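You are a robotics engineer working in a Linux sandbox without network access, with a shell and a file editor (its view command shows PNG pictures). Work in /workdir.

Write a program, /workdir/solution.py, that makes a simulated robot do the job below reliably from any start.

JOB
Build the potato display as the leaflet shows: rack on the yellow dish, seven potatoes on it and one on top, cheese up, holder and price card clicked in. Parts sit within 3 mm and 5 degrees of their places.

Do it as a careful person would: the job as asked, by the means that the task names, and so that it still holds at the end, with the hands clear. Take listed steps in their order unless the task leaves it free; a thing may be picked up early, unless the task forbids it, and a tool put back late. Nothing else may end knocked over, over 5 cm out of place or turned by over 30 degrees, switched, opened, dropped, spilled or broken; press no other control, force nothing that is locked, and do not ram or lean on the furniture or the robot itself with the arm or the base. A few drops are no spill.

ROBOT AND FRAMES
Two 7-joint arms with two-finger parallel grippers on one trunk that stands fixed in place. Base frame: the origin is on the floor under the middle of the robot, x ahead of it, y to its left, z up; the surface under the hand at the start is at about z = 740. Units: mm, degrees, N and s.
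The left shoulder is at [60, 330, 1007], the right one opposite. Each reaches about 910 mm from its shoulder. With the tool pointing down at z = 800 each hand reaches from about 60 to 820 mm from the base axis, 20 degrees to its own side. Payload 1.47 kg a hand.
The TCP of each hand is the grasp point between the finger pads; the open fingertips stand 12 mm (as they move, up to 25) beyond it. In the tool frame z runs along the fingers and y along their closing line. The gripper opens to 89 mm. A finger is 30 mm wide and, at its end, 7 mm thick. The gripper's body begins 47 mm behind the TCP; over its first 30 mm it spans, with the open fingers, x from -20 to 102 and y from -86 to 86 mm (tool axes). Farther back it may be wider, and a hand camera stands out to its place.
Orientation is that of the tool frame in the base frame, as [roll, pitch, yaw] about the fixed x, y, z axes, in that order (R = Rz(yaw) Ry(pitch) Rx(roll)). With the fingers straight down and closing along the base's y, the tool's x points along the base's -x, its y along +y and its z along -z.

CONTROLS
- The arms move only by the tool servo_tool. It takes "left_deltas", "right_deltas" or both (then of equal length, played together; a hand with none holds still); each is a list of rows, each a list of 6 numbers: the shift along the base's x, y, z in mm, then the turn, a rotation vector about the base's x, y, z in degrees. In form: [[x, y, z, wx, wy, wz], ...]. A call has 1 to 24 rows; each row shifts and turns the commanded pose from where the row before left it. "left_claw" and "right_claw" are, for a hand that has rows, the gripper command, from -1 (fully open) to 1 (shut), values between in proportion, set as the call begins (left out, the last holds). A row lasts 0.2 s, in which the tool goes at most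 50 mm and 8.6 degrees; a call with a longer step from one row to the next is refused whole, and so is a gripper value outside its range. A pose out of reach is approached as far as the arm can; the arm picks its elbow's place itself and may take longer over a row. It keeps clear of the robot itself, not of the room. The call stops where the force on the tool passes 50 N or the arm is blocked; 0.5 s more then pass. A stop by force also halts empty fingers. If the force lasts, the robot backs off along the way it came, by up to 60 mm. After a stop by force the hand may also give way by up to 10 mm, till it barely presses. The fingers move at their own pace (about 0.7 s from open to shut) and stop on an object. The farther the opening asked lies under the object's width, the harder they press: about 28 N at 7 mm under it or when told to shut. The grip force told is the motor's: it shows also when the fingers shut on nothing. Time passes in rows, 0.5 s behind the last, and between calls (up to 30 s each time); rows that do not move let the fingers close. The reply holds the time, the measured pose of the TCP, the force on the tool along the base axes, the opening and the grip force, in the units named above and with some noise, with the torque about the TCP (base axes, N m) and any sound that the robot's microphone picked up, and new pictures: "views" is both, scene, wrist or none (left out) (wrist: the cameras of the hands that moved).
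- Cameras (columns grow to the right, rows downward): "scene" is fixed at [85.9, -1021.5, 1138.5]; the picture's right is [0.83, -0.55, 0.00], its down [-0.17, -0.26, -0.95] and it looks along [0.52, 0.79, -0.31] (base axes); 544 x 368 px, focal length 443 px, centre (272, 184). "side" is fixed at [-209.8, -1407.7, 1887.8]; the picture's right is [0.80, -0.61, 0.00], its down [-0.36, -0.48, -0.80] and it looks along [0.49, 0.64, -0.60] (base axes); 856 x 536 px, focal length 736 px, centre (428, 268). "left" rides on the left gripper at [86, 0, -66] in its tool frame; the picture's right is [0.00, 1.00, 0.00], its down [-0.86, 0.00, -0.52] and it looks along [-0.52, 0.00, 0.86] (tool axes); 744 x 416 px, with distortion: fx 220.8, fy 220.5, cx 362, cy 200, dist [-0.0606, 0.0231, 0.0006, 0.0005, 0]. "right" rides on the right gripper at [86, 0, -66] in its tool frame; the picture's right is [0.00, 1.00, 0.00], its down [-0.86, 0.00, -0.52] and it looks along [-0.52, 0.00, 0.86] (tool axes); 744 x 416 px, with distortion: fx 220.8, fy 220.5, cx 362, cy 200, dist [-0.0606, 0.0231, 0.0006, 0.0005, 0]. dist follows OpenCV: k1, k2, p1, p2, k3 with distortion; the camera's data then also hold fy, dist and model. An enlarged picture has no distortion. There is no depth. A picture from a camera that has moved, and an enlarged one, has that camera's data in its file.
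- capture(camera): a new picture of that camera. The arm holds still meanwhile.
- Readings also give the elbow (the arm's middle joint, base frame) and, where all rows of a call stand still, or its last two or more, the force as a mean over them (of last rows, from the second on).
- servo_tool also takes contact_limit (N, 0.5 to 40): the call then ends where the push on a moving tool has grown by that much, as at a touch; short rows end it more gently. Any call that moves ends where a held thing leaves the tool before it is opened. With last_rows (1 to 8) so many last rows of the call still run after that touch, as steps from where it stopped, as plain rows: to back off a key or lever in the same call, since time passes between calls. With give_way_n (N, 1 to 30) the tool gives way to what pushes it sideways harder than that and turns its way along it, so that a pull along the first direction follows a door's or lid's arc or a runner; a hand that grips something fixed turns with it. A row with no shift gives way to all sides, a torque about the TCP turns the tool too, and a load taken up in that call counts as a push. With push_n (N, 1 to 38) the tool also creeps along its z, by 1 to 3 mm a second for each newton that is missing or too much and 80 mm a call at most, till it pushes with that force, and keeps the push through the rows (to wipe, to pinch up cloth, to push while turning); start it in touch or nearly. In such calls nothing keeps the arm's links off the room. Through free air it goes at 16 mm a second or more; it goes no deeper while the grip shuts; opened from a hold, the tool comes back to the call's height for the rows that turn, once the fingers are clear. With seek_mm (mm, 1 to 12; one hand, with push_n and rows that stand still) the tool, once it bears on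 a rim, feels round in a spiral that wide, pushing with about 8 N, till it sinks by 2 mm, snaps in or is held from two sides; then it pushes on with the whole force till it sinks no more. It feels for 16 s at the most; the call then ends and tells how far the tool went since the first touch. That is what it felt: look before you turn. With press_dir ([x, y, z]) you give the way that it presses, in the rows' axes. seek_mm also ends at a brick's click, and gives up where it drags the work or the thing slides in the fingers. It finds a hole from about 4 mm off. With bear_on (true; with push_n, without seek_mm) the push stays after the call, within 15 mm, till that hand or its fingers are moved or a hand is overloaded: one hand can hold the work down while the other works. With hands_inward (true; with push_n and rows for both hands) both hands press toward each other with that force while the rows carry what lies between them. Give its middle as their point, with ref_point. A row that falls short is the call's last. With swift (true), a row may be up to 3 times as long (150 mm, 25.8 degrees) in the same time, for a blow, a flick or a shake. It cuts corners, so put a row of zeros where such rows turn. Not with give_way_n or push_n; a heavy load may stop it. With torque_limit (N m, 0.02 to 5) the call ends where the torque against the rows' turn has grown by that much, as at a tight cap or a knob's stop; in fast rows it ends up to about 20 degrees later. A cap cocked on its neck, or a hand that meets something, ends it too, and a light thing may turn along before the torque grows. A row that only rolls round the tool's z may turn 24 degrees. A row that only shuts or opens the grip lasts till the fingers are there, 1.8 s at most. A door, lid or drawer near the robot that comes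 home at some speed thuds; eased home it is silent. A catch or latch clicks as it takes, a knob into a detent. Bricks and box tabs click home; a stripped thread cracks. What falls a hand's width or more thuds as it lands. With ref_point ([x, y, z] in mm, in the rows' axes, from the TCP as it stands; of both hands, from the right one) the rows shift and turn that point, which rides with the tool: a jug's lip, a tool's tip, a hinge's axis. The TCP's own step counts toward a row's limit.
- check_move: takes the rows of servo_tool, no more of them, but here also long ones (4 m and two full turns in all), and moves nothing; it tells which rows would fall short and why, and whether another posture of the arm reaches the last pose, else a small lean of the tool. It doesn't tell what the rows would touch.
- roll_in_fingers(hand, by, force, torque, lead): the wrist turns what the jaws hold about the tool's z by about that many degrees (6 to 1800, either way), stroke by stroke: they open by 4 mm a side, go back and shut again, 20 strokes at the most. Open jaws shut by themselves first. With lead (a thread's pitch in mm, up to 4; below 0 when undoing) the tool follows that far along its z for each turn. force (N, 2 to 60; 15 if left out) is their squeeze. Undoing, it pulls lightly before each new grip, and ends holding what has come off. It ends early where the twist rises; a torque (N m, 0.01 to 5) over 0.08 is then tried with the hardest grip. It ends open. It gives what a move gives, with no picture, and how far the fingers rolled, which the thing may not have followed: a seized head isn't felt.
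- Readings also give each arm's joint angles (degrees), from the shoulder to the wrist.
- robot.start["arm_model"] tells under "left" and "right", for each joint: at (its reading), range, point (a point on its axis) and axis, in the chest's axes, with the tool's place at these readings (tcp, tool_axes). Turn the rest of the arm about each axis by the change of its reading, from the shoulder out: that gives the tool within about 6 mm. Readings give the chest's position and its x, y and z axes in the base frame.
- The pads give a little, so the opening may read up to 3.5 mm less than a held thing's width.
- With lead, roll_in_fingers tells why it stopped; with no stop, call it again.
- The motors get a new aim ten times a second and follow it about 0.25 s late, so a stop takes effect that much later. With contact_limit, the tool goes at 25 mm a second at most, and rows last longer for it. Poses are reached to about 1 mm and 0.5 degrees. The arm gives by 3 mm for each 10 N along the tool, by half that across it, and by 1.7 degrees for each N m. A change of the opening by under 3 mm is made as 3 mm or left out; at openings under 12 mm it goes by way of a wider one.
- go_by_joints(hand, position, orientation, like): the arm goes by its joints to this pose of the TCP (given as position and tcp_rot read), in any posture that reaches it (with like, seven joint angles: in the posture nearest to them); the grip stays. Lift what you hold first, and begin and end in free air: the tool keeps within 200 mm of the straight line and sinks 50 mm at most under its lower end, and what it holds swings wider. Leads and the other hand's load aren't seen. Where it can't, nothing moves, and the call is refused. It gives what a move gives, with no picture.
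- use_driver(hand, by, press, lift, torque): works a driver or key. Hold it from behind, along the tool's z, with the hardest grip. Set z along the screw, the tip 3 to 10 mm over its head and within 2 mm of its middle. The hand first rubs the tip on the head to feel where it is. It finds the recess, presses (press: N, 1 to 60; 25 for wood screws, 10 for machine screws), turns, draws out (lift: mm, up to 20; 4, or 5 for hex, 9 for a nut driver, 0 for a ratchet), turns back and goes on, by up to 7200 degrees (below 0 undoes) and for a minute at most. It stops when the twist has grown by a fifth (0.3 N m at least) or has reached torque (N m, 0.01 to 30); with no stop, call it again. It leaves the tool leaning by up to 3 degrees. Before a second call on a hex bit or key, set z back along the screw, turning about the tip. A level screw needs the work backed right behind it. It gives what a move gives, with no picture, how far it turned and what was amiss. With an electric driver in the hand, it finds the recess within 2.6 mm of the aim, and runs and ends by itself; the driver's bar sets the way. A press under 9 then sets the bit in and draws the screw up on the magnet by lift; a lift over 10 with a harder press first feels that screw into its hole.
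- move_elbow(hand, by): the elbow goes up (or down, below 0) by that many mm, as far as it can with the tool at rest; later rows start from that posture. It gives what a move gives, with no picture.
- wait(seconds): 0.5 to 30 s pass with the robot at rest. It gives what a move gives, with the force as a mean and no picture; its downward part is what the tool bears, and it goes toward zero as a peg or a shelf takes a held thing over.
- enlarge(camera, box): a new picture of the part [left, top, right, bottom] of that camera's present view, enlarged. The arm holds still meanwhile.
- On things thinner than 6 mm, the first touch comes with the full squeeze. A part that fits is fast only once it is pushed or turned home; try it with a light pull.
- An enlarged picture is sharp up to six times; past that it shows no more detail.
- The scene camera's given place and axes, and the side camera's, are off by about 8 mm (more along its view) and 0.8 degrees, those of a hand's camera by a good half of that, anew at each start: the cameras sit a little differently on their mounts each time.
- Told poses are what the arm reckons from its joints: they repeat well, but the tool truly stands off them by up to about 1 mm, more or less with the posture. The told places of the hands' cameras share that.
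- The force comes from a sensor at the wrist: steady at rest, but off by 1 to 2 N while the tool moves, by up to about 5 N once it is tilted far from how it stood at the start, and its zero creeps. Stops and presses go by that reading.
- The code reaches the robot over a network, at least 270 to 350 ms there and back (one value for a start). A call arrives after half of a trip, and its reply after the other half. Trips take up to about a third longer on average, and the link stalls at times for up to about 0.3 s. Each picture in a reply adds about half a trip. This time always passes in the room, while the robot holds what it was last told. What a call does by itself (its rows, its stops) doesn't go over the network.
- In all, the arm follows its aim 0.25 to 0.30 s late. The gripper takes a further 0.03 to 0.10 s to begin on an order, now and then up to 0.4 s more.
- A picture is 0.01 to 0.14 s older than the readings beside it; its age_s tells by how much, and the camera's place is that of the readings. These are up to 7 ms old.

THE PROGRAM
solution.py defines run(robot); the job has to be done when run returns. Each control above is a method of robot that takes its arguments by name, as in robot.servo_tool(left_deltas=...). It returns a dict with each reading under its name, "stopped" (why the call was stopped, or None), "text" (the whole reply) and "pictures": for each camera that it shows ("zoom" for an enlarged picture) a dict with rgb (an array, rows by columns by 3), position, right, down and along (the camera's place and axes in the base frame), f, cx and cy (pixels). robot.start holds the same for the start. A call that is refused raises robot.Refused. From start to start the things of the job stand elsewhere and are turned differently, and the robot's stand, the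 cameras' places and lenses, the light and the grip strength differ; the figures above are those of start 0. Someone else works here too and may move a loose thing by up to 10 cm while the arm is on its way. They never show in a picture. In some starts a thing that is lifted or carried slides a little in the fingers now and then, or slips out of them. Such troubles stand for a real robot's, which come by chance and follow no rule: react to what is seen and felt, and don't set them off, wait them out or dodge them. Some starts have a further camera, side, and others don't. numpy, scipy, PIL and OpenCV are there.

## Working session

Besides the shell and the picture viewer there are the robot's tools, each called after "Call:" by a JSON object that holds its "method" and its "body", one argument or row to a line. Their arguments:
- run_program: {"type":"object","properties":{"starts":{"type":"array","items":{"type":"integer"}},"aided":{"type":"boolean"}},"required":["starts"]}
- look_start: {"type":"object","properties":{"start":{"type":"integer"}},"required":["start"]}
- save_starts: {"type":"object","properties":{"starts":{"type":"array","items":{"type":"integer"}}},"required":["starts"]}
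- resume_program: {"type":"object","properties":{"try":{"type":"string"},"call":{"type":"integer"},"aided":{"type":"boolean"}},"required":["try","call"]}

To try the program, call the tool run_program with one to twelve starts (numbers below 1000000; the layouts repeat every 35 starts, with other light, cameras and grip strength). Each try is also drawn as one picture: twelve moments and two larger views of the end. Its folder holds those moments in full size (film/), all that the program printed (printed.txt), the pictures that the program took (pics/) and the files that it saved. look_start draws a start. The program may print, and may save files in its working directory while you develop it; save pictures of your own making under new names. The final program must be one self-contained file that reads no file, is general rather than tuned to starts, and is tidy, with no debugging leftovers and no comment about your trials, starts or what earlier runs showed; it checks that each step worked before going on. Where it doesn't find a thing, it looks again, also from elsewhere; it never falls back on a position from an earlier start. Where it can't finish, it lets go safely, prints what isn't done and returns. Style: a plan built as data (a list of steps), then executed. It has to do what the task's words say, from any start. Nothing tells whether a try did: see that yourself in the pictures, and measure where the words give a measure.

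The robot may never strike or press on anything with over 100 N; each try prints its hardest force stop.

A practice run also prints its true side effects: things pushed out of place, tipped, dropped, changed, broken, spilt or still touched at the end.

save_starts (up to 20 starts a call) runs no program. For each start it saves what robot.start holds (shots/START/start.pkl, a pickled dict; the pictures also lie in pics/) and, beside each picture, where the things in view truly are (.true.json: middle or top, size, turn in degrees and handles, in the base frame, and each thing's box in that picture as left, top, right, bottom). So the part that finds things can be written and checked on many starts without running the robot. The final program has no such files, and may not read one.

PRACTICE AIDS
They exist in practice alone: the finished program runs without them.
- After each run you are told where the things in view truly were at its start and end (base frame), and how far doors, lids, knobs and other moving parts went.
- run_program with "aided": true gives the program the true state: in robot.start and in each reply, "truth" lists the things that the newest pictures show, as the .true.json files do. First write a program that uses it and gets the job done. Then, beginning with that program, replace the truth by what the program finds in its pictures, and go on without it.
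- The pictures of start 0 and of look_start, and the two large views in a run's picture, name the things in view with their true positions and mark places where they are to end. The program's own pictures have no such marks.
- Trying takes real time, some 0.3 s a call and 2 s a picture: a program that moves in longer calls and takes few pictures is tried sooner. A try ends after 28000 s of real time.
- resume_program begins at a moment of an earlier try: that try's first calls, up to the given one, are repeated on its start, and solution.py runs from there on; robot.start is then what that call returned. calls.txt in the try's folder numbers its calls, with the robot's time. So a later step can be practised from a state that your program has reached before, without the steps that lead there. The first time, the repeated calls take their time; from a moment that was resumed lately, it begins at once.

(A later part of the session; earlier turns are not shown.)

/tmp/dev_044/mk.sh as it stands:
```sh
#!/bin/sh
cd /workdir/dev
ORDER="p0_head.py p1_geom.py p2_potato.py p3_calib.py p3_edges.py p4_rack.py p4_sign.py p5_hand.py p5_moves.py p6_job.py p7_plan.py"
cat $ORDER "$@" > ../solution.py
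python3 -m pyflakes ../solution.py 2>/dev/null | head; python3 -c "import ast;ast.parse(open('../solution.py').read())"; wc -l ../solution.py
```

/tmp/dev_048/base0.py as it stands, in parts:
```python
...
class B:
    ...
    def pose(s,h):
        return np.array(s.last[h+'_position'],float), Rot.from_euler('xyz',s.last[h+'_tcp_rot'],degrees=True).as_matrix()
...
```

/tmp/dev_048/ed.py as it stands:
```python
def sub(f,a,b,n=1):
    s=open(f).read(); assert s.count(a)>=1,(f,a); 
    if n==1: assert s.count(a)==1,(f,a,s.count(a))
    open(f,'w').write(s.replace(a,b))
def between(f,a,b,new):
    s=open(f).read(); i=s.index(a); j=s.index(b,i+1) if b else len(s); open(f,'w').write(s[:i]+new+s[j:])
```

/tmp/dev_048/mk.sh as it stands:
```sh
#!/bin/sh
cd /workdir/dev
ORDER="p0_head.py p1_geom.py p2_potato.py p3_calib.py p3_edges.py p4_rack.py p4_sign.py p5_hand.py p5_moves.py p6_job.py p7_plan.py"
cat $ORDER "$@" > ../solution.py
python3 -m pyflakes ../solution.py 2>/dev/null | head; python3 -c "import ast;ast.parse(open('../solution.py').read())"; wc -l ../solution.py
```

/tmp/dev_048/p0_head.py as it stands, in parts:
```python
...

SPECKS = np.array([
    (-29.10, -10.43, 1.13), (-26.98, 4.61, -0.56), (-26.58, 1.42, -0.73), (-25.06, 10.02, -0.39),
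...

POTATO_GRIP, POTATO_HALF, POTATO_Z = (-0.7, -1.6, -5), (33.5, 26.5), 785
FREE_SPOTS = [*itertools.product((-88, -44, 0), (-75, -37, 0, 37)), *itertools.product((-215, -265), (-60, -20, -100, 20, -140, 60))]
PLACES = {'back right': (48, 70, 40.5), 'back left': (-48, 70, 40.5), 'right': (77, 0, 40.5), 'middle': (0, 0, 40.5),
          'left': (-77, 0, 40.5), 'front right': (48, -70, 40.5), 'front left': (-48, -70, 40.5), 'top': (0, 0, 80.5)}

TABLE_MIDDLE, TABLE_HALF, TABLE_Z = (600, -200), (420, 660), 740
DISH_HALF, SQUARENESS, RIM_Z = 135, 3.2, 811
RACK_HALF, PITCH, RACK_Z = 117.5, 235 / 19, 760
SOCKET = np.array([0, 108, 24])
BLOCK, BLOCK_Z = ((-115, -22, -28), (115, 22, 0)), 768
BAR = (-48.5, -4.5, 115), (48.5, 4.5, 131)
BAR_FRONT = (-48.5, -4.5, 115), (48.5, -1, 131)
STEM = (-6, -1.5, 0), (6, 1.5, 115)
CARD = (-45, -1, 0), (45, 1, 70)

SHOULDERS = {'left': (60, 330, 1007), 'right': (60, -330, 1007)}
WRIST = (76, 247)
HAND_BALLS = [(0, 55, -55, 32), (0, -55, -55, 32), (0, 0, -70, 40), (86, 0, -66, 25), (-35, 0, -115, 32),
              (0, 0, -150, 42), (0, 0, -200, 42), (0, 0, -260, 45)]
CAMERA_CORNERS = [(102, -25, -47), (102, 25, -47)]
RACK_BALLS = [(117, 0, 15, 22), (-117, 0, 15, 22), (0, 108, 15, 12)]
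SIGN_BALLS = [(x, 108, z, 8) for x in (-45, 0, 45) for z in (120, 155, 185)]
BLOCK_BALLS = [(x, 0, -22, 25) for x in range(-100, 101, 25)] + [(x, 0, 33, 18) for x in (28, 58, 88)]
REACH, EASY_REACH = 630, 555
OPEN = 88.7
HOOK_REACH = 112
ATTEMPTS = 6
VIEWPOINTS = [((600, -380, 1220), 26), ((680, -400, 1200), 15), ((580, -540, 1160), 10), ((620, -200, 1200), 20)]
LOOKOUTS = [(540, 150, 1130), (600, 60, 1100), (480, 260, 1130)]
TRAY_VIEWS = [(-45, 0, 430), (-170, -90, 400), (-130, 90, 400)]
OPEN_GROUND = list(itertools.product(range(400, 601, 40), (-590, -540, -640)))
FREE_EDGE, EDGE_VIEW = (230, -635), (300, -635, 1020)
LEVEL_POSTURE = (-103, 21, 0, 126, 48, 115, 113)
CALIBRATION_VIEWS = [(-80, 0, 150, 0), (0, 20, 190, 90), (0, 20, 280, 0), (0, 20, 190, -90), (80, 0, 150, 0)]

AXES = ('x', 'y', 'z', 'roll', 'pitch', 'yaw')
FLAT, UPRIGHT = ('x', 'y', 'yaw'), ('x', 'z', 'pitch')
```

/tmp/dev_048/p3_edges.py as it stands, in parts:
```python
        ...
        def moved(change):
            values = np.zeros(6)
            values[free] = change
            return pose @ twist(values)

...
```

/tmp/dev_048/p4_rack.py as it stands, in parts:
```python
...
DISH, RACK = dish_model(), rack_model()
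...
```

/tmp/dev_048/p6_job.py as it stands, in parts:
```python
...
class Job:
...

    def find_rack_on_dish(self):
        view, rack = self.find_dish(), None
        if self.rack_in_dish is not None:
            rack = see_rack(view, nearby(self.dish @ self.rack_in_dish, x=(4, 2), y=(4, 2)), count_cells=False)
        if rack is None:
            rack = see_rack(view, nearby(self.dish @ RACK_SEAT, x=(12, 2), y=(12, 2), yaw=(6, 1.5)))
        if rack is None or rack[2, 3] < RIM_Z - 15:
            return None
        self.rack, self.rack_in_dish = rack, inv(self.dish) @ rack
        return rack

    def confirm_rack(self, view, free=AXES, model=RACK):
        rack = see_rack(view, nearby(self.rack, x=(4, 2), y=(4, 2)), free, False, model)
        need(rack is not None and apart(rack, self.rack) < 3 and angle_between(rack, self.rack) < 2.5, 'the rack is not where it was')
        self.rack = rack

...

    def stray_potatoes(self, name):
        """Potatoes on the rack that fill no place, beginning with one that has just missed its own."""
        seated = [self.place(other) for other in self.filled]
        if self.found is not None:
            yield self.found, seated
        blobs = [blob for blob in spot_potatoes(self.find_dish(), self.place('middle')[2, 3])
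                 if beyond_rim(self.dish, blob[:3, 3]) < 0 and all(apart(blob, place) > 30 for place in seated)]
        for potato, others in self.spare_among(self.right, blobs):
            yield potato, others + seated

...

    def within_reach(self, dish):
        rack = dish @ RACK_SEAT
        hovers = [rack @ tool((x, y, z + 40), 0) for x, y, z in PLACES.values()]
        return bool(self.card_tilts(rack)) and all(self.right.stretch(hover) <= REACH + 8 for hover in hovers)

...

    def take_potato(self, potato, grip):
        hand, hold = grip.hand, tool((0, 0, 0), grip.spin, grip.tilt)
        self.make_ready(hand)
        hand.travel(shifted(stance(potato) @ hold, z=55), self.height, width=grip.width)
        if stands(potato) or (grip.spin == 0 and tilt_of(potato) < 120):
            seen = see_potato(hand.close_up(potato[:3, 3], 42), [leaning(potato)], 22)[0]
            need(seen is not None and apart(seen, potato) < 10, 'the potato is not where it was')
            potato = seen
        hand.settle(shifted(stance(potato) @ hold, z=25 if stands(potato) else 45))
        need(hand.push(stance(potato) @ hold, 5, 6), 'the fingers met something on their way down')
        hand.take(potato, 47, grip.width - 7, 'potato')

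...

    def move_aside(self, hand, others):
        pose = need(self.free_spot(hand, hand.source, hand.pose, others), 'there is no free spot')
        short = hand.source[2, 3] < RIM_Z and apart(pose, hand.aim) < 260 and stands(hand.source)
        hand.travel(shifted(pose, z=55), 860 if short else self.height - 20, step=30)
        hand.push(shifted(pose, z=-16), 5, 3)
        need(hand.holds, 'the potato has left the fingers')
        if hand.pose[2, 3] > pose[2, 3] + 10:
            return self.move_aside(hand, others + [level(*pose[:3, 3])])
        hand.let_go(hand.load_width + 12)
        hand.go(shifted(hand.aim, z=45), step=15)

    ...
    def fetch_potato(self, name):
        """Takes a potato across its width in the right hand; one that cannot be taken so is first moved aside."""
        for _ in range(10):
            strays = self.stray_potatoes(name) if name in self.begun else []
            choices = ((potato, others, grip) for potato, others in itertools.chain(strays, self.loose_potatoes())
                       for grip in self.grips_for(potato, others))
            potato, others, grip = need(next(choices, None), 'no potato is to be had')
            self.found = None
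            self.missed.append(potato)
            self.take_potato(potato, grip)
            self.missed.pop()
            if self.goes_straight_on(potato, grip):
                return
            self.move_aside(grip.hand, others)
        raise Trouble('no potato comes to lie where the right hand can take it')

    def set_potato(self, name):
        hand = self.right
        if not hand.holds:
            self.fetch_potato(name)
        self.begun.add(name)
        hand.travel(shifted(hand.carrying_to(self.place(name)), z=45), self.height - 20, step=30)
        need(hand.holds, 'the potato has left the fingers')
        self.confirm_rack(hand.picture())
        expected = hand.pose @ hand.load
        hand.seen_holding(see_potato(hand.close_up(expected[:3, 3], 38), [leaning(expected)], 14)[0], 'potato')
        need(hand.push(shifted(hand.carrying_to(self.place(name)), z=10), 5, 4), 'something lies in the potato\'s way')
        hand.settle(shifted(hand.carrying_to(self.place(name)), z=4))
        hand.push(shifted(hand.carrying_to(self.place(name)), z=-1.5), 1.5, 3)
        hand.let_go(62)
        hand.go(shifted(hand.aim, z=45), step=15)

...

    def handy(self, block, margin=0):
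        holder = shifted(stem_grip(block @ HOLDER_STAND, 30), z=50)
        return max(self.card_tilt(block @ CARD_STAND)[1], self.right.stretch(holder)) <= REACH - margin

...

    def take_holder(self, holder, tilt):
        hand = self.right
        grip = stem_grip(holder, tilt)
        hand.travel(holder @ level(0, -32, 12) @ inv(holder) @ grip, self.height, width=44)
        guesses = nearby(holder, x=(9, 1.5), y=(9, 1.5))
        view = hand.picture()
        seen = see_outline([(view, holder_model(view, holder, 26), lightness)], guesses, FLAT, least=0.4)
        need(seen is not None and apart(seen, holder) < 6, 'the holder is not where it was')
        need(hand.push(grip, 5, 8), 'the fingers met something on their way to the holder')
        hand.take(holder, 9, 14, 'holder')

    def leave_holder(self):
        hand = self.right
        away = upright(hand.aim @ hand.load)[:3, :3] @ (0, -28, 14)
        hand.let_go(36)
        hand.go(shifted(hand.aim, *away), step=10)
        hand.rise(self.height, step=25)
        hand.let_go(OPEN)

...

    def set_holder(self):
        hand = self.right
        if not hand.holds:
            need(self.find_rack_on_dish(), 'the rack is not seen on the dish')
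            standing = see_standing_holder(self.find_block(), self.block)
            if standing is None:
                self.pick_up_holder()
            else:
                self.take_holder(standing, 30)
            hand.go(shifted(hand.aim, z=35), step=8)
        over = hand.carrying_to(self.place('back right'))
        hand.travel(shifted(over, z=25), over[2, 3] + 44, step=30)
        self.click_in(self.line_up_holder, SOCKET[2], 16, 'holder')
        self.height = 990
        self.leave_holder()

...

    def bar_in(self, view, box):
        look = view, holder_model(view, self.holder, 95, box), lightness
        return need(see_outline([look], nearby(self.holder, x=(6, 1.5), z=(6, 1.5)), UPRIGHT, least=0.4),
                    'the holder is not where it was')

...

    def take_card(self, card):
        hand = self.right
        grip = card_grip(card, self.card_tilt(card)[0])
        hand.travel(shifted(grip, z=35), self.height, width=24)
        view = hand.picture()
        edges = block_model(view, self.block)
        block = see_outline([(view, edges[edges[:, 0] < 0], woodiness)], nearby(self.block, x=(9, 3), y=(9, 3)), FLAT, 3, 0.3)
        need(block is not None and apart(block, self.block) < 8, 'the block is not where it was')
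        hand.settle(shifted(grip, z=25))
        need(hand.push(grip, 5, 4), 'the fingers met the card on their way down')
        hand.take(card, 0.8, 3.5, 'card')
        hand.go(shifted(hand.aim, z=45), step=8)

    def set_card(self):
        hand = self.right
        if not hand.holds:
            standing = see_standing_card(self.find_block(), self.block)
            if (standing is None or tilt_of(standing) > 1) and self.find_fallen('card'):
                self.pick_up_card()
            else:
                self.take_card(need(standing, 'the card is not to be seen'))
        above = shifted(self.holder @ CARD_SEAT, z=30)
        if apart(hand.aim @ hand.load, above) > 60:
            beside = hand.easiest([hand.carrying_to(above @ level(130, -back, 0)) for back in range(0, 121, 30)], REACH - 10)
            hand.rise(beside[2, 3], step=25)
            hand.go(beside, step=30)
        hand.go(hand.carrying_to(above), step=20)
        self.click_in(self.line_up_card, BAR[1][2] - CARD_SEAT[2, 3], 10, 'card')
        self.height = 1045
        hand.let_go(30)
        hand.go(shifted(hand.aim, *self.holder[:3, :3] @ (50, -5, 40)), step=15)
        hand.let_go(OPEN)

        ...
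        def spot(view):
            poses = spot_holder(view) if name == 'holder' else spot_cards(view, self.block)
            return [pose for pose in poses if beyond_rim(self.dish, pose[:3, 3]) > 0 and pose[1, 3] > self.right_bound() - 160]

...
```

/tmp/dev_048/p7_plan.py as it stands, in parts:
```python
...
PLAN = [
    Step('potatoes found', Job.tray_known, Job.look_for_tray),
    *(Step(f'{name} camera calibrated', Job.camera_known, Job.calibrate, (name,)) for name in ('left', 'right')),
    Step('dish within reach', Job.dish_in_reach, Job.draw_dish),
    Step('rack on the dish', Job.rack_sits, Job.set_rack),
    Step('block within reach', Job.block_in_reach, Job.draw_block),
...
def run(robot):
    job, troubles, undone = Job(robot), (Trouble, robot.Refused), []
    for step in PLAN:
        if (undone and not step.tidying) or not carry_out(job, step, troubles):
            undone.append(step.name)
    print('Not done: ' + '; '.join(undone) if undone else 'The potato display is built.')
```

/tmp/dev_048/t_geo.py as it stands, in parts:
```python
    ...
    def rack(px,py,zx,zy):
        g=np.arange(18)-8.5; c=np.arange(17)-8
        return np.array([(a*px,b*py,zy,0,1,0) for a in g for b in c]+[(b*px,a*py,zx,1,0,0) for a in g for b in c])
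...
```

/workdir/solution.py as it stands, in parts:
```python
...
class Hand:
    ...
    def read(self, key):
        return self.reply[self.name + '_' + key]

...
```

View /tmp/g.png

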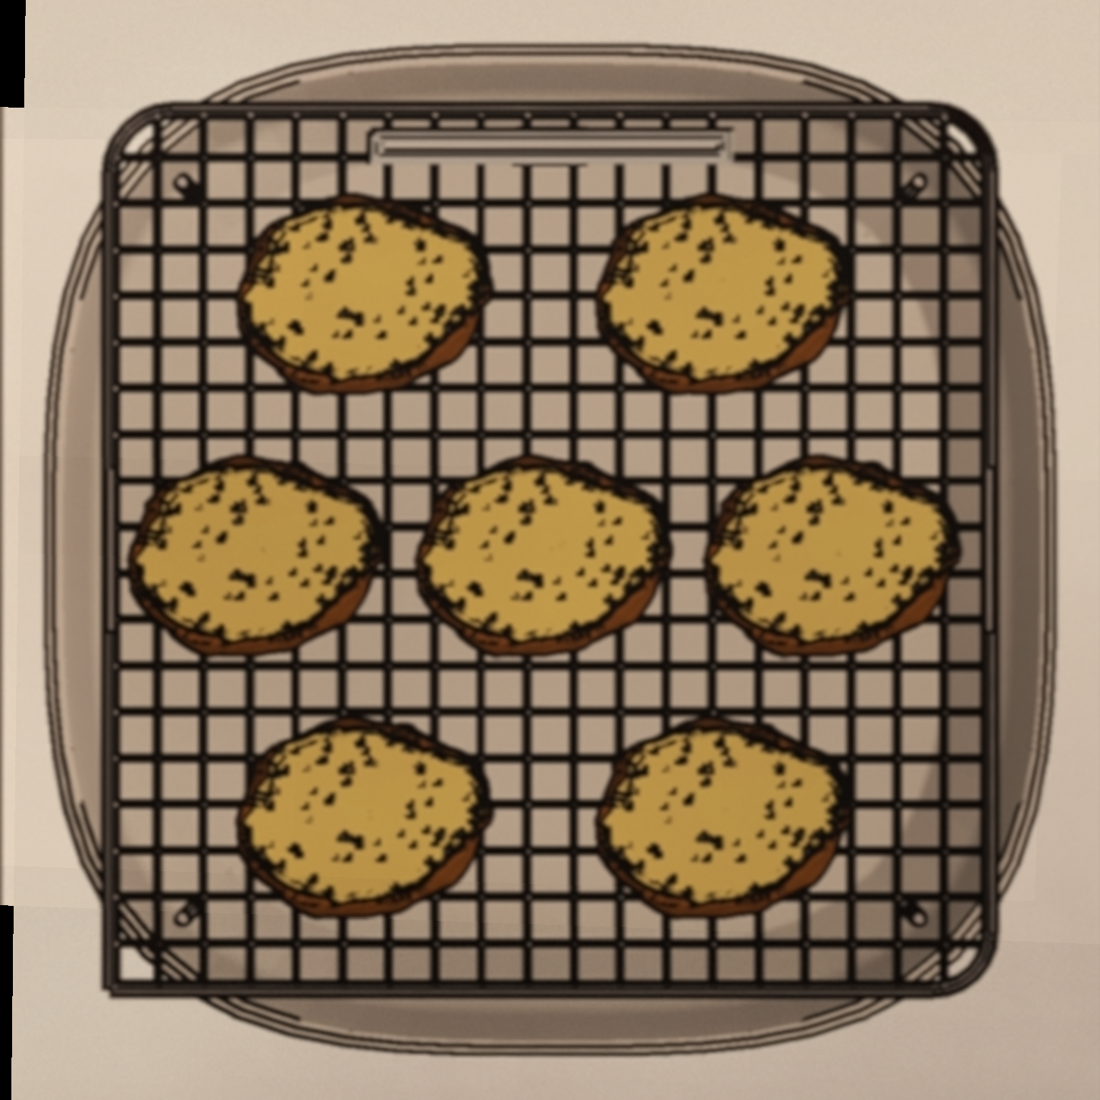

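```bash
cd /workdir/dev; cat p2_potato.py p3_calib.py; ./mk.sh; cat > /tmp/lint.py <<'E'
import ast,re,collections
s=open('/workdir/solution.py').read(); t=ast.parse(s)
words=collections.Counter(re.findall(r'[A-Za-z_]\w*',s))
names=set()
for n in ast.walk(t):
    if isinstance(n,(ast.FunctionDef,ast.ClassDef)): names.add(n.name)
    if isinstance(n,ast.Name) and isinstance(n.ctx,ast.Store): names.add(n.id)
    if isinstance(n,ast.Attribute) and isinstance(n.ctx,ast.Store): names.add(n.attr)
    if isinstance(n,ast.alias): names.add(n.asname or n.name)
print('once:',[n for n in names if words[n]<2])
for f in ast.walk(t):
    if isinstance(f,ast.FunctionDef):
        st={n.id for n in ast.walk(f) if isinstance(n,ast.Name) and isinstance(n.ctx,ast.Store)}|{a.arg for a in f.args.args}
        ld={n.id for n in ast.walk(f) if isinstance(n,ast.Name) and isinstance(n.ctx,ast.Load)}
        u=st-ld-{'_','self'}
        if u: print('unused in',f.name,u)
import builtins
glob={n.id for st in t.body for n in ast.walk(st) if isinstance(n,ast.Name) and isinstance(n.ctx,ast.Store) and not isinstance(st,(ast.FunctionDef,ast.ClassDef))}|{n.name for n in t.body if isinstance(n,(ast.FunctionDef,ast.ClassDef))}|{a.asname or a.name for n in t.body if isinstance(n,(ast.Import,ast.ImportFrom)) for a in n.names}|set(dir(builtins))
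tops=[f for n in t.body for f in ([n] if isinstance(n,ast.FunctionDef) else n.body if isinstance(n,ast.ClassDef) else []) if isinstance(f,ast.FunctionDef)]
for f in tops:
    loc={n.id for n in ast.walk(f) if isinstance(n,ast.Name) and isinstance(n.ctx,ast.Store)}|{n.arg for n in ast.walk(f) if isinstance(n,ast.arg)}|{n.name for n in ast.walk(f) if isinstance(n,(ast.FunctionDef,ast.ExceptHandler))}
    u={n.id for n in ast.walk(f) if isinstance(n,ast.Name) and isinstance(n.ctx,ast.Load)}-loc-glob
    if u: print('UNDEFINED in',f.name,u)
L=s.split('\n'); print('long >130:',sum(len(l)>130 for l in L),' >120:',sum(len(l)>120 for l in L),max(map(len,L)))
print('no docstring:',[f.name for f in tops if not ast.get_docstring(f) and len(f.body)>5])
E
python3 /tmp/lint.py
```

```text
# ---------------------------------------------------------------- seeing potatoes

def find_specks(view, scale):
    """Pixel positions of the dark green specks on cheese."""
    image = cv2.GaussianBlur(view.rgb, (0, 0), max(0.6, 0.16 * scale)) + 4
    size = max(int(4.5 * scale) | 1, 5)
    disc = cv2.getStructuringElement(cv2.MORPH_ELLIPSE, (size, size))
    red, green = (cv2.morphologyEx(image[..., k], cv2.MORPH_CLOSE, disc) for k in (0, 1))
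    blue = cv2.blur(image[..., 2], (size, size))
    dark = 1 - image[..., 0] / red
    mask = (dark > 0.24) & (image[..., 1] / image[..., 0] > 0.9 * green / red) & (blue < 0.72 * red) & (red > 45)
    count, labels, stats, _ = cv2.connectedComponentsWithStats(mask.astype(np.uint8))
    label, weight = labels[mask], dark[mask] - 0.15
    total = np.bincount(label, weight, count) + 1e-9
    centres = np.c_[np.bincount(label, weight * columns, count), np.bincount(label, weight * rows, count)]
    area = stats[:, cv2.CC_STAT_AREA] / scale ** 2
    return (centres / total[:, None])[(area > 0.25) & (area < 20) & (total > 1e-6)]


def vote_shift(view, rays, guess, radius):
    """The shift in the guess's plane that puts most of the pattern on specks, and its votes."""
    bins = 2 * int(radius) + 1
    cells = np.rint(view.on_plane(rays, guess)[:, None] - SPECKS[:, :2]).reshape(-1, 2) + bins // 2
    cells = cells[((cells >= 0) & (cells < bins)).all(1)].astype(int)
    votes = np.bincount(cells @ (bins, 1), minlength=bins ** 2).reshape(bins, bins).astype(np.float32)
    votes = cv2.GaussianBlur(votes, (0, 0), 0.8, borderType=cv2.BORDER_CONSTANT)
    x, y = np.unravel_index(votes.argmax(), votes.shape)
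    return votes.max(), shifted(guess, *guess[:3, :2] @ (x - bins // 2, y - bins // 2))


def match_specks(view, pixels, pose, scale):
    """Refines a potato's pose; returns it with the pattern's points and the pixels matched to them."""
    tree = cKDTree(pixels)
    for gate in (2.5, 1.8, 1.2, 0.8, 0.5, 0.4):
        distance, nearest = tree.query(view.project(apply(pose, SPECKS)))
        points, seen = SPECKS[distance < gate * scale], pixels[nearest[distance < gate * scale]]
        if len(points) < 8:
            break

        def misfit(change):
            error = (view.project(apply(pose @ twist(change), points)) - seen).ravel() / scale
            return np.r_[error, change * 0.02]

        pose = pose @ twist(least_squares(misfit, np.zeros(6), loss='cauchy', f_scale=gate / 3, max_nfev=8).x)
    return pose, points, seen


def see_potato(view, guesses, radius):
    """The pose of the potato near one of the guesses (or None), and the matches that it rests on.

    The guesses come in batches, the likeliest first; a batch is only tried while no good match is found."""
    best, scale = (None, [], None), None
    for batch in guesses:
        if scale is None:
            scale = view.scale(batch[0][:3, 3])
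            pixels = find_specks(view, scale)
        if len(pixels) < 14:
            break
        rays = view.rays(pixels)
        for _, start in sorted((vote_shift(view, rays, guess, radius) for guess in batch), key=lambda v: -v[0])[:10]:
            best = max(best, match_specks(view, pixels, start, scale), key=lambda match: len(match[1]))
            if len(best[1]) >= 26:
                return best
    return best if len(best[1]) >= 17 else (None, None, None)


def any_way_round(pose):
    return [pose @ level(0, 0, 0, yaw) for yaw in range(0, 360, 4)]


def tipped(blob, tilt, headings):
    """Guesses for a potato that has tipped by that much, its cheese looking one of those ways."""
    middle = blob[:3, 3] - (0, 0, 20)
    return [guess for heading in headings
            for guess in any_way_round(frame(turn('z', heading) @ turn('y', tilt), middle) @ level(0, 0, 20))]


def any_way_up(pose):
    """Batches of guesses for a potato whose cheese shows from above."""
    yield any_way_round(pose)
    for tilt in (41, 22, 60):
        yield tipped(pose, tilt, range(0, 360, 20))


def leaning(pose):
    """Guesses for a potato that may have turned a little in the fingers."""
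    return nearby(pose, roll=(8, 8), pitch=(18, 6), yaw=(10, 5))


def spot_potatoes(view, height):
    """Rough poses of yellow or brown things as thick as a potato whose tops lie at that height."""
    cast = np.median(view.rgb / (view.rgb.mean(-1, keepdims=True) + 1), (0, 1))
    red, green, blue = np.moveaxis(view.rgb / cast, -1, 0)
    tint = (np.min([red, 1.6 * green, 1.5 * red - 0.5 * green], 0) - blue) / (red + 110)
    mask = cv2.GaussianBlur(np.nan_to_num(table_map(view, tint, height - 12, 2)), (0, 0), 1.5) > 0.13
    mask = cv2.morphologyEx(mask.astype(np.uint8), cv2.MORPH_CLOSE, (np.hypot(*stencil_axes(8, 2)) < 9).astype(np.uint8))
    depth = cv2.GaussianBlur(2 * cv2.distanceTransform(mask, cv2.DIST_L2, 5), (0, 0), 2)
    return [level(*table_point(row, column, 2), height) for value, row, column in peaks(depth, 60, 23) if value > 11]


def see_face_down(view, blob):
    """A potato that shows only its skin, as four poses that each lean a little another way; or none."""
    angle = np.radians(np.arange(0, 360, 6))
    rim = outline(loop(np.c_[np.c_[np.cos(angle), np.sin(angle)] * POTATO_HALF, 0 * angle]), 50)
    guesses = nearby(shifted(blob, z=-28), x=(12, 3), y=(12, 3), yaw=(90, 10))
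    pose = see_outline([(view, rim, woodiness)], guesses, FLAT, gap=3, least=0.12)
    return [] if pose is None else [pose @ level(0, 0, 7, yaw) @ frame(turn('y', 175)) for yaw in (90, 270, 0, 180)]


def find_tray(blobs):
    """The middle of the three rows of potatoes among yellow things, or None."""
    if len(blobs) < 6:
        return None
    middles = np.array([blob[:3, 3] - (x, y, 0) for blob in blobs for x in (-97, 0, 97) for y in (-84, 0, 84)])
    votes = norm(middles[:, None] - middles, axis=-1) < 22
    best = votes[votes.sum(1).argmax()]
    return level(*middles[best].mean(0)) if best.sum() >= 6 else None


def solve_mount(sightings, potato):
    """The camera's offset on its mount and the potato's pose that agree with all sightings, and the misfit left."""
    def misfit(change):
        mount, pose = twist(change[:6]), potato @ twist(change[6:])
        errors = [(view.project(apply(pose, points), view.told @ mount) - seen) / view.scale(potato[:3, 3])
                  for view, points, seen in sightings]
        return np.r_[np.concatenate(errors).ravel(), change[:3] * 0.05, change[3:6] * 0.5]

    fit = least_squares(misfit, np.zeros(12))
    return twist(fit.x[:6]), potato @ twist(fit.x[6:]), np.sqrt(np.mean(fit.fun ** 2))
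2017 ../solution.py
once: ['run']
unused in stray_potatoes {'name'}
long >130: 8  >120: 50 137
no docstring: ['__init__', 'project', '__init__', '__init__', 'find_rack_on_dish', 'take_potato', 'move_aside', 'set_potato', 'take_holder', 'leave_holder', 'set_holder', 'card_sits', 'take_card', 'set_card']
```

```bash
cd /workdir/dev; cat > /tmp/e.py <<'E'
from ed import *
s=open('p0_head.py').read()
specks=s[s.index('SPECKS = '):s.index('POTATO_GRIP')]
open('p0_head.py','w').write('''"""Builds the potato display: rack on the dish, seven potatoes and one on top, holder and price card clicked in.

Everything is measured with the hand cameras, by fitting the parts' shapes to enlarged pictures. The right hand builds;
the left one hands over potatoes that lie too far off and watches the card go in. PLAN, at the end, lists the steps.
Poses are 4 x 4 matrices in the base frame; lengths are in millimetres, angles in degrees.
"""
import collections
import contextlib
import itertools

import cv2
import numpy as np
from numpy.linalg import inv, norm
from scipy.ndimage import gaussian_filter1d
from scipy.optimize import least_squares
from scipy.spatial import cKDTree
from scipy.spatial.transform import Rotation

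# The herb specks on a potato's cheese, in the axes that the potato has on the leaflet.
'''+specks+'''POTATO_GRIP, POTATO_HALF, POTATO_Z = (-0.7, -1.6, -5), (33.5, 26.5), 785

# Where the leaflet puts each potato's cheese, in the rack's axes (y toward the holder's socket).
PLACES = {
    'back right': (48, 70, 40.5), 'back left': (-48, 70, 40.5),
    'right': (77, 0, 40.5), 'middle': (0, 0, 40.5), 'left': (-77, 0, 40.5),
    'front right': (48, -70, 40.5), 'front left': (-48, -70, 40.5),
    'top': (0, 0, 80.5),
}

# The parts' shapes in their own axes (a box is its lowest and highest corner), and their heights on the table.
TABLE_MIDDLE, TABLE_HALF, TABLE_Z = (600, -200), (420, 660), 740
DISH_HALF, SQUARENESS, RIM_Z = 135, 3.2, 811
RACK_HALF, PITCH, RACK_Z = 117.5, 235 / 19, 760
SOCKET = np.array([0, 108, 24])
BLOCK, BLOCK_Z = ((-115, -22, -28), (115, 22, 0)), 768
BAR = (-48.5, -4.5, 115), (48.5, 4.5, 131)
BAR_FRONT = (-48.5, -4.5, 115), (48.5, -1, 131)
STEM = (-6, -1.5, 0), (6, 1.5, 115)
CARD = (-45, -1, 0), (45, 1, 70)

# The arms: shoulders, the wrist joint's offset beside and behind the TCP, and how far that joint goes from the shoulder.
SHOULDERS = {'left': (60, 330, 1007), 'right': (60, -330, 1007)}
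WRIST = (76, 247)
REACH, EASY_REACH = 630, 555
LEVEL_POSTURE = (-103, 21, 0, 126, 48, 115, 113)
OPEN, HOOK_REACH = 88.7, 112
CAMERA_CORNERS = [(102, -25, -47), (102, 25, -47)]

# Balls (x, y, z, radius) that cover the hand and what it has to keep clear of.
HAND_BALLS = [(0, 55, -55, 32), (0, -55, -55, 32), (0, 0, -70, 40), (86, 0, -66, 25), (-35, 0, -115, 32),
              (0, 0, -150, 42), (0, 0, -200, 42), (0, 0, -260, 45)]
RACK_BALLS = [(117, 0, 15, 22), (-117, 0, 15, 22), (0, 108, 15, 12)]
SIGN_BALLS = [(x, 108, z, 8) for x in (-45, 0, 45) for z in (120, 155, 185)]
BLOCK_BALLS = [(x, 0, -22, 25) for x in range(-100, 101, 25)] + [(x, 0, 33, 18) for x in (28, 58, 88)]

# Where the cameras look from: over the table (with the hand's tilt), for the tray, and from the tray's middle.
VIEWPOINTS = [((600, -380, 1220), 26), ((680, -400, 1200), 15), ((580, -540, 1160), 10), ((620, -200, 1200), 20)]
LOOKOUTS = [(540, 150, 1130), (600, 60, 1100), (480, 260, 1130)]
TRAY_VIEWS = [(-45, 0, 430), (-170, -90, 400), (-130, 90, 400)]

# Facing, tilt, distance and sidestep of the views of one potato that calibrate a camera.
CALIBRATION_VIEWS = [(-80, 0, 150, 0), (0, 20, 190, 90), (0, 20, 280, 0), (0, 20, 190, -90), (80, 0, 150, 0)]

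# Spots that are searched for room: for a potato (from the tray's middle), for the holder, and for a hand at the table's edge.
FREE_SPOTS = [*itertools.product((-88, -44, 0), (-75, -37, 0, 37)),
              *itertools.product((-215, -265), (-60, -20, -100, 20, -140, 60))]
OPEN_GROUND = list(itertools.product(range(400, 601, 40), (-590, -540, -640)))
FREE_EDGE, EDGE_VIEW = (230, -635), (300, -635, 1020)

AXES = ('x', 'y', 'z', 'roll', 'pitch', 'yaw')
FLAT, UPRIGHT = ('x', 'y', 'yaw'), ('x', 'z', 'pitch')
ATTEMPTS = 6
''')
J='p6_job.py'
sub(J,'def stray_potatoes(self, name):','def stray_potatoes(self):')
sub(J,'self.stray_potatoes(name)','self.stray_potatoes()')
def doc(f,sig,text):
    sub(f,sig+'\n',sig+'\n        """'+text+'"""\n')
doc(J,'    def find_rack_on_dish(self):','The rack as it lies on the dish, or None.')
doc(J,'    def take_potato(self, potato, grip):','Looks at a potato once more from just above it, and takes it.')
doc(J,'    def move_aside(self, hand, others):','Sets the potato in a hand down on a free spot.')
doc(J,'    def set_potato(self, name):','Carries a potato over its place, measures it and the rack there, and sets it down.')
doc(J,'    def take_holder(self, holder, tilt):','Takes the standing holder by its stem, after a last look at it.')
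doc(J,'    def leave_holder(self):','Lets go of the stem and backs out from under the bar.')
doc(J,'    def set_holder(self):','Takes the holder from the block, or from where it has fallen, and clicks it into the rack.')
doc(J,'    def take_card(self, card):','Lifts the card out of its slot, after a last look at the block.')
doc(J,'    def set_card(self):','Takes the card from the block, or from where it has fallen, and clicks it into the holder.')
doc(J,'    def confirm_rack(self, view, free=AXES, model=RACK):','Measures the rack again in a picture; it must not have moved.')
doc(J,'    def bar_in(self, view, box):','The holder as the left hand sees it.')
doc(J,'    def handy(self, block, margin=0):','Whether the right hand reaches holder and card with the block at a pose.')
doc(J,'    def within_reach(self, dish):','Whether the right hand reaches every place of the display with the dish at a pose.')
sub('p7_plan.py','(Trouble, robot.Refused), []','(Trouble, robot.Refused, ValueError, cv2.error), []')
E
./py /tmp/e.py; ./mk.sh; awk 'length>124 {print FILENAME":"FNR": "$0}' p[0-9]*.py
```

```text
2053 ../solution.py
p0_head.py:77: # Spots that are searched for room: for a potato (from the tray's middle), for the holder, and for a hand at the table's edge.
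p4_sign.py:68:     return see_outline([(view, edges[edges[:, 2] < heights[1]], likeness(view, likely @ CARD_FACE, (32, 12)))], guesses, UPRIGHT)
p4_sign.py:124:     contours = cv2.findContours((light < 0.5 * np.nanmedian(light)).astype(np.uint8), cv2.RETR_LIST, cv2.CHAIN_APPROX_SIMPLE)[0]
p4_sign.py:177:         card = see_outline([(view, card_model(view, start, 0), lightness)], nearby(start, x=(4, 4), z=(4, 4)), AXES, least=0.7)
p4_sign.py:185:     """A level pose on the table's front edge where a level hand has room beside the robot's stand; x points into the table."""
p5_hand.py:173:         like = like or (self.shoulder_sense * bearing, -20, 0, 125, 0, 70, self.wrist_sense * wrap(bearing - facing_of(goal)))
p5_hand.py:225:         poses = [self.eye_at(point + (height * np.tan(np.radians(17 - tilt)), 0, height), 0, tilt) for tilt in (0, 10, 20, 30)]
p5_moves.py:8: BLOCK_AND_HAND = outline(loop([(-115, 22, 0), (115, 22, 0), (115, -22, 0), (86, -80, 0), (-86, -80, 0), (-115, -22, 0)]), 25)
p5_moves.py:88:     return [pose @ tool(fingertips, 90, tilt) for pose, tilt in zip(poses, np.linspace(first, max(first, last), len(poses)))]
p6_job.py:85:         need(rack is not None and apart(rack, self.rack) < 3 and angle_between(rack, self.rack) < 2.5, 'the rack is not where it was')
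p6_job.py:121:             poses = [pose for pose in poses if hand.stretch(pose) < REACH and not self.near_leaflet(apply(pose, CAMERA_CORNERS))]
p6_job.py:146:             return self.misses(blob), sum(apart(other, blob) < 80 for other in blobs), norm(blob[:3, 3] - self.right.shoulder)
p6_job.py:190:         views = [(self.left, apply(self.tray, eye), 18) for eye in TRAY_VIEWS] + [(self.right, *view) for view in VIEWPOINTS]
p6_job.py:213:         potato = need(next((potato for potato, _ in self.loose_potatoes() if tilt_of(potato) < 10), None), 'no potato is to be seen')
p6_job.py:257:         need(hand.push(dish @ tool((0, -HOOK_REACH - need(way, 'the dish is too far off'), -14), 90), 5, 25), 'the dish sticks')
p6_job.py:426:         """The tilt that serves best for taking a card and for setting it in, and how far it stretches the arm to take it."""
p6_job.py:427:         return min((self.right.stretch(shifted(card_grip(card, tilt), z=50)), tilt) for tilt in self.card_tilts(self.rack) or [55])[::-1]
p6_job.py:480:         way = arc(block, need(next((goal for goal in goals if goal is not None), None), 'there is no room to draw the block'), 8)
p6_job.py:484:         self.take_holder(need(see_standing_holder(self.found, block), 'the holder is not seen in the block'), 180 - tilt_of(grip))
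p6_job.py:505:         return apart(self.block, self.block_home) < 35 + 2 * self.attempt and angle_between(self.block, self.block_home) < 20
p6_job.py:578:             again = see_outline([(wide, bar_model(wide, expected), blackness)], hand.slid((6, 1.5), (0, 1)), ('y', 'z'), least=0.4)
p6_job.py:605:         eyes = [self.left.eye_at(bar - turn('z', toward) @ (back, 0, -130), toward + 188, -15) for back in range(280, 540, 20)]
p6_job.py:649:         block = see_outline([(view, edges[edges[:, 0] < 0], woodiness)], nearby(self.block, x=(9, 3), y=(9, 3)), FLAT, 3, 0.3)
p6_job.py:667:             beside = hand.easiest([hand.carrying_to(above @ level(130, -back, 0)) for back in range(0, 121, 30)], REACH - 10)
p6_job.py:683:             return [pose for pose in poses if beyond_rim(self.dish, pose[:3, 3]) > 0 and pose[1, 3] > self.right_bound() - 160]
p6_job.py:717:             return min(room, 20) - sum(0.05 * hand.wrist_turn(grip) + 0.1 * max(0, 380 - hand.stretch(grip)) for grip in grips)
p6_job.py:729:             self.take_lying_holder(sorted(grips, key=lambda grip: -min(self.room_on_table(grip), 8))[self.attempt % len(grips)])
p6_job.py:739:         """Presses two fingertips on the first spot within reach and drags what lies there, turning it where the arm allows."""
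p6_job.py:745:         strokes = ((fingertips_on(spot, facing + aside - twirl / 2, tilt), fingertips_on(spot + way, facing + aside + twirl / 2, tilt))
p6_job.py:746:                    for spot in spots for tilt, twirl in ((0, spin), (0, 0), (20, 0), (35, 0), (50, 0)) for aside in (0, -30, 30, -60))
p6_job.py:760:             apply(card, ring((0, 0, 1), radius)), key=lambda spot: 0.002 * spot @ way - min(beyond_block(self.block, spot), 50))]
p6_job.py:767:         self.drag(apply(self.block, [(x, 0, 0) for x in sorted(range(-100, 101, 10), key=abs) if abs(x - along) > 80]), 28 * uphill)
```

```bash
cd /workdir/dev; ls; cat mk.sh; wc -l p[0-9]*.py; awk 'length>124 {print FILENAME":"FNR": "$0}' p[0-9]*.py
```

```text
align.py
base0.py
bundle.npz
bundle.py
dbg.py
e1.py
e2.py
e3.py
e4.py
e5.py
e6.py
e7.py
e8.py
ed.py
hist.py
kin.py
leaf.py
leafH0.npy
leaf_rect.png
lib.py
mk.sh
model.npy
motion0.py
p0_head.py
p1_geom.py
p2_potato.py
p3_calib.py
p3_edges.py
p4_rack.py
p4_sign.py
p5_hand.py
p5_moves.py
p6_job.py
p7_plan.py
py
reach.py
rep.py
res.sh
specks.txt
spk.py
t2.py
t3.py
t4.py
t5.py
t6.py
t7.py
t8.py
t9.py
t_geo.py
t_plan.py
t_pot.py
t_rack.py
t_rack2.py
t_sign.py
util.py
#!/bin/sh
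cd /workdir/dev
ORDER="p0_head.py p1_geom.py p2_potato.py p3_calib.py p3_edges.py p4_rack.py p4_sign.py p5_hand.py p5_moves.py p6_job.py p7_plan.py"
cat $ORDER "$@" > ../solution.py
python3 -m pyflakes ../solution.py 2>/dev/null | head; python3 -c "import ast;ast.parse(open('../solution.py').read())"; wc -l ../solution.py
    85 p0_head.py
   108 p1_geom.py
   120 p2_potato.py
    12 p3_calib.py
   154 p3_edges.py
   123 p4_rack.py
   188 p4_sign.py
   242 p5_hand.py
   121 p5_moves.py
   851 p6_job.py
    49 p7_plan.py
  2053 total
p0_head.py:77: # Spots that are searched for room: for a potato (from the tray's middle), for the holder, and for a hand at the table's edge.
p4_sign.py:68:     return see_outline([(view, edges[edges[:, 2] < heights[1]], likeness(view, likely @ CARD_FACE, (32, 12)))], guesses, UPRIGHT)
p4_sign.py:124:     contours = cv2.findContours((light < 0.5 * np.nanmedian(light)).astype(np.uint8), cv2.RETR_LIST, cv2.CHAIN_APPROX_SIMPLE)[0]
p4_sign.py:177:         card = see_outline([(view, card_model(view, start, 0), lightness)], nearby(start, x=(4, 4), z=(4, 4)), AXES, least=0.7)
p4_sign.py:185:     """A level pose on the table's front edge where a level hand has room beside the robot's stand; x points into the table."""
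p5_hand.py:173:         like = like or (self.shoulder_sense * bearing, -20, 0, 125, 0, 70, self.wrist_sense * wrap(bearing - facing_of(goal)))
p5_hand.py:225:         poses = [self.eye_at(point + (height * np.tan(np.radians(17 - tilt)), 0, height), 0, tilt) for tilt in (0, 10, 20, 30)]
p5_moves.py:8: BLOCK_AND_HAND = outline(loop([(-115, 22, 0), (115, 22, 0), (115, -22, 0), (86, -80, 0), (-86, -80, 0), (-115, -22, 0)]), 25)
p5_moves.py:88:     return [pose @ tool(fingertips, 90, tilt) for pose, tilt in zip(poses, np.linspace(first, max(first, last), len(poses)))]
p6_job.py:85:         need(rack is not None and apart(rack, self.rack) < 3 and angle_between(rack, self.rack) < 2.5, 'the rack is not where it was')
p6_job.py:121:             poses = [pose for pose in poses if hand.stretch(pose) < REACH and not self.near_leaflet(apply(pose, CAMERA_CORNERS))]
p6_job.py:146:             return self.misses(blob), sum(apart(other, blob) < 80 for other in blobs), norm(blob[:3, 3] - self.right.shoulder)
p6_job.py:190:         views = [(self.left, apply(self.tray, eye), 18) for eye in TRAY_VIEWS] + [(self.right, *view) for view in VIEWPOINTS]
p6_job.py:213:         potato = need(next((potato for potato, _ in self.loose_potatoes() if tilt_of(potato) < 10), None), 'no potato is to be seen')
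p6_job.py:257:         need(hand.push(dish @ tool((0, -HOOK_REACH - need(way, 'the dish is too far off'), -14), 90), 5, 25), 'the dish sticks')
p6_job.py:426:         """The tilt that serves best for taking a card and for setting it in, and how far it stretches the arm to take it."""
p6_job.py:427:         return min((self.right.stretch(shifted(card_grip(card, tilt), z=50)), tilt) for tilt in self.card_tilts(self.rack) or [55])[::-1]
p6_job.py:480:         way = arc(block, need(next((goal for goal in goals if goal is not None), None), 'there is no room to draw the block'), 8)
p6_job.py:484:         self.take_holder(need(see_standing_holder(self.found, block), 'the holder is not seen in the block'), 180 - tilt_of(grip))
p6_job.py:505:         return apart(self.block, self.block_home) < 35 + 2 * self.attempt and angle_between(self.block, self.block_home) < 20
p6_job.py:578:             again = see_outline([(wide, bar_model(wide, expected), blackness)], hand.slid((6, 1.5), (0, 1)), ('y', 'z'), least=0.4)
p6_job.py:605:         eyes = [self.left.eye_at(bar - turn('z', toward) @ (back, 0, -130), toward + 188, -15) for back in range(280, 540, 20)]
p6_job.py:649:         block = see_outline([(view, edges[edges[:, 0] < 0], woodiness)], nearby(self.block, x=(9, 3), y=(9, 3)), FLAT, 3, 0.3)
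p6_job.py:667:             beside = hand.easiest([hand.carrying_to(above @ level(130, -back, 0)) for back in range(0, 121, 30)], REACH - 10)
p6_job.py:683:             return [pose for pose in poses if beyond_rim(self.dish, pose[:3, 3]) > 0 and pose[1, 3] > self.right_bound() - 160]
p6_job.py:717:             return min(room, 20) - sum(0.05 * hand.wrist_turn(grip) + 0.1 * max(0, 380 - hand.stretch(grip)) for grip in grips)
p6_job.py:729:             self.take_lying_holder(sorted(grips, key=lambda grip: -min(self.room_on_table(grip), 8))[self.attempt % len(grips)])
p6_job.py:739:         """Presses two fingertips on the first spot within reach and drags what lies there, turning it where the arm allows."""
p6_job.py:745:         strokes = ((fingertips_on(spot, facing + aside - twirl / 2, tilt), fingertips_on(spot + way, facing + aside + twirl / 2, tilt))
p6_job.py:746:                    for spot in spots for tilt, twirl in ((0, spin), (0, 0), (20, 0), (35, 0), (50, 0)) for aside in (0, -30, 30, -60))
p6_job.py:760:             apply(card, ring((0, 0, 1), radius)), key=lambda spot: 0.002 * spot @ way - min(beyond_block(self.block, spot), 50))]
p6_job.py:767:         self.drag(apply(self.block, [(x, 0, 0) for x in sorted(range(-100, 101, 10), key=abs) if abs(x - along) > 80]), 28 * uphill)
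```

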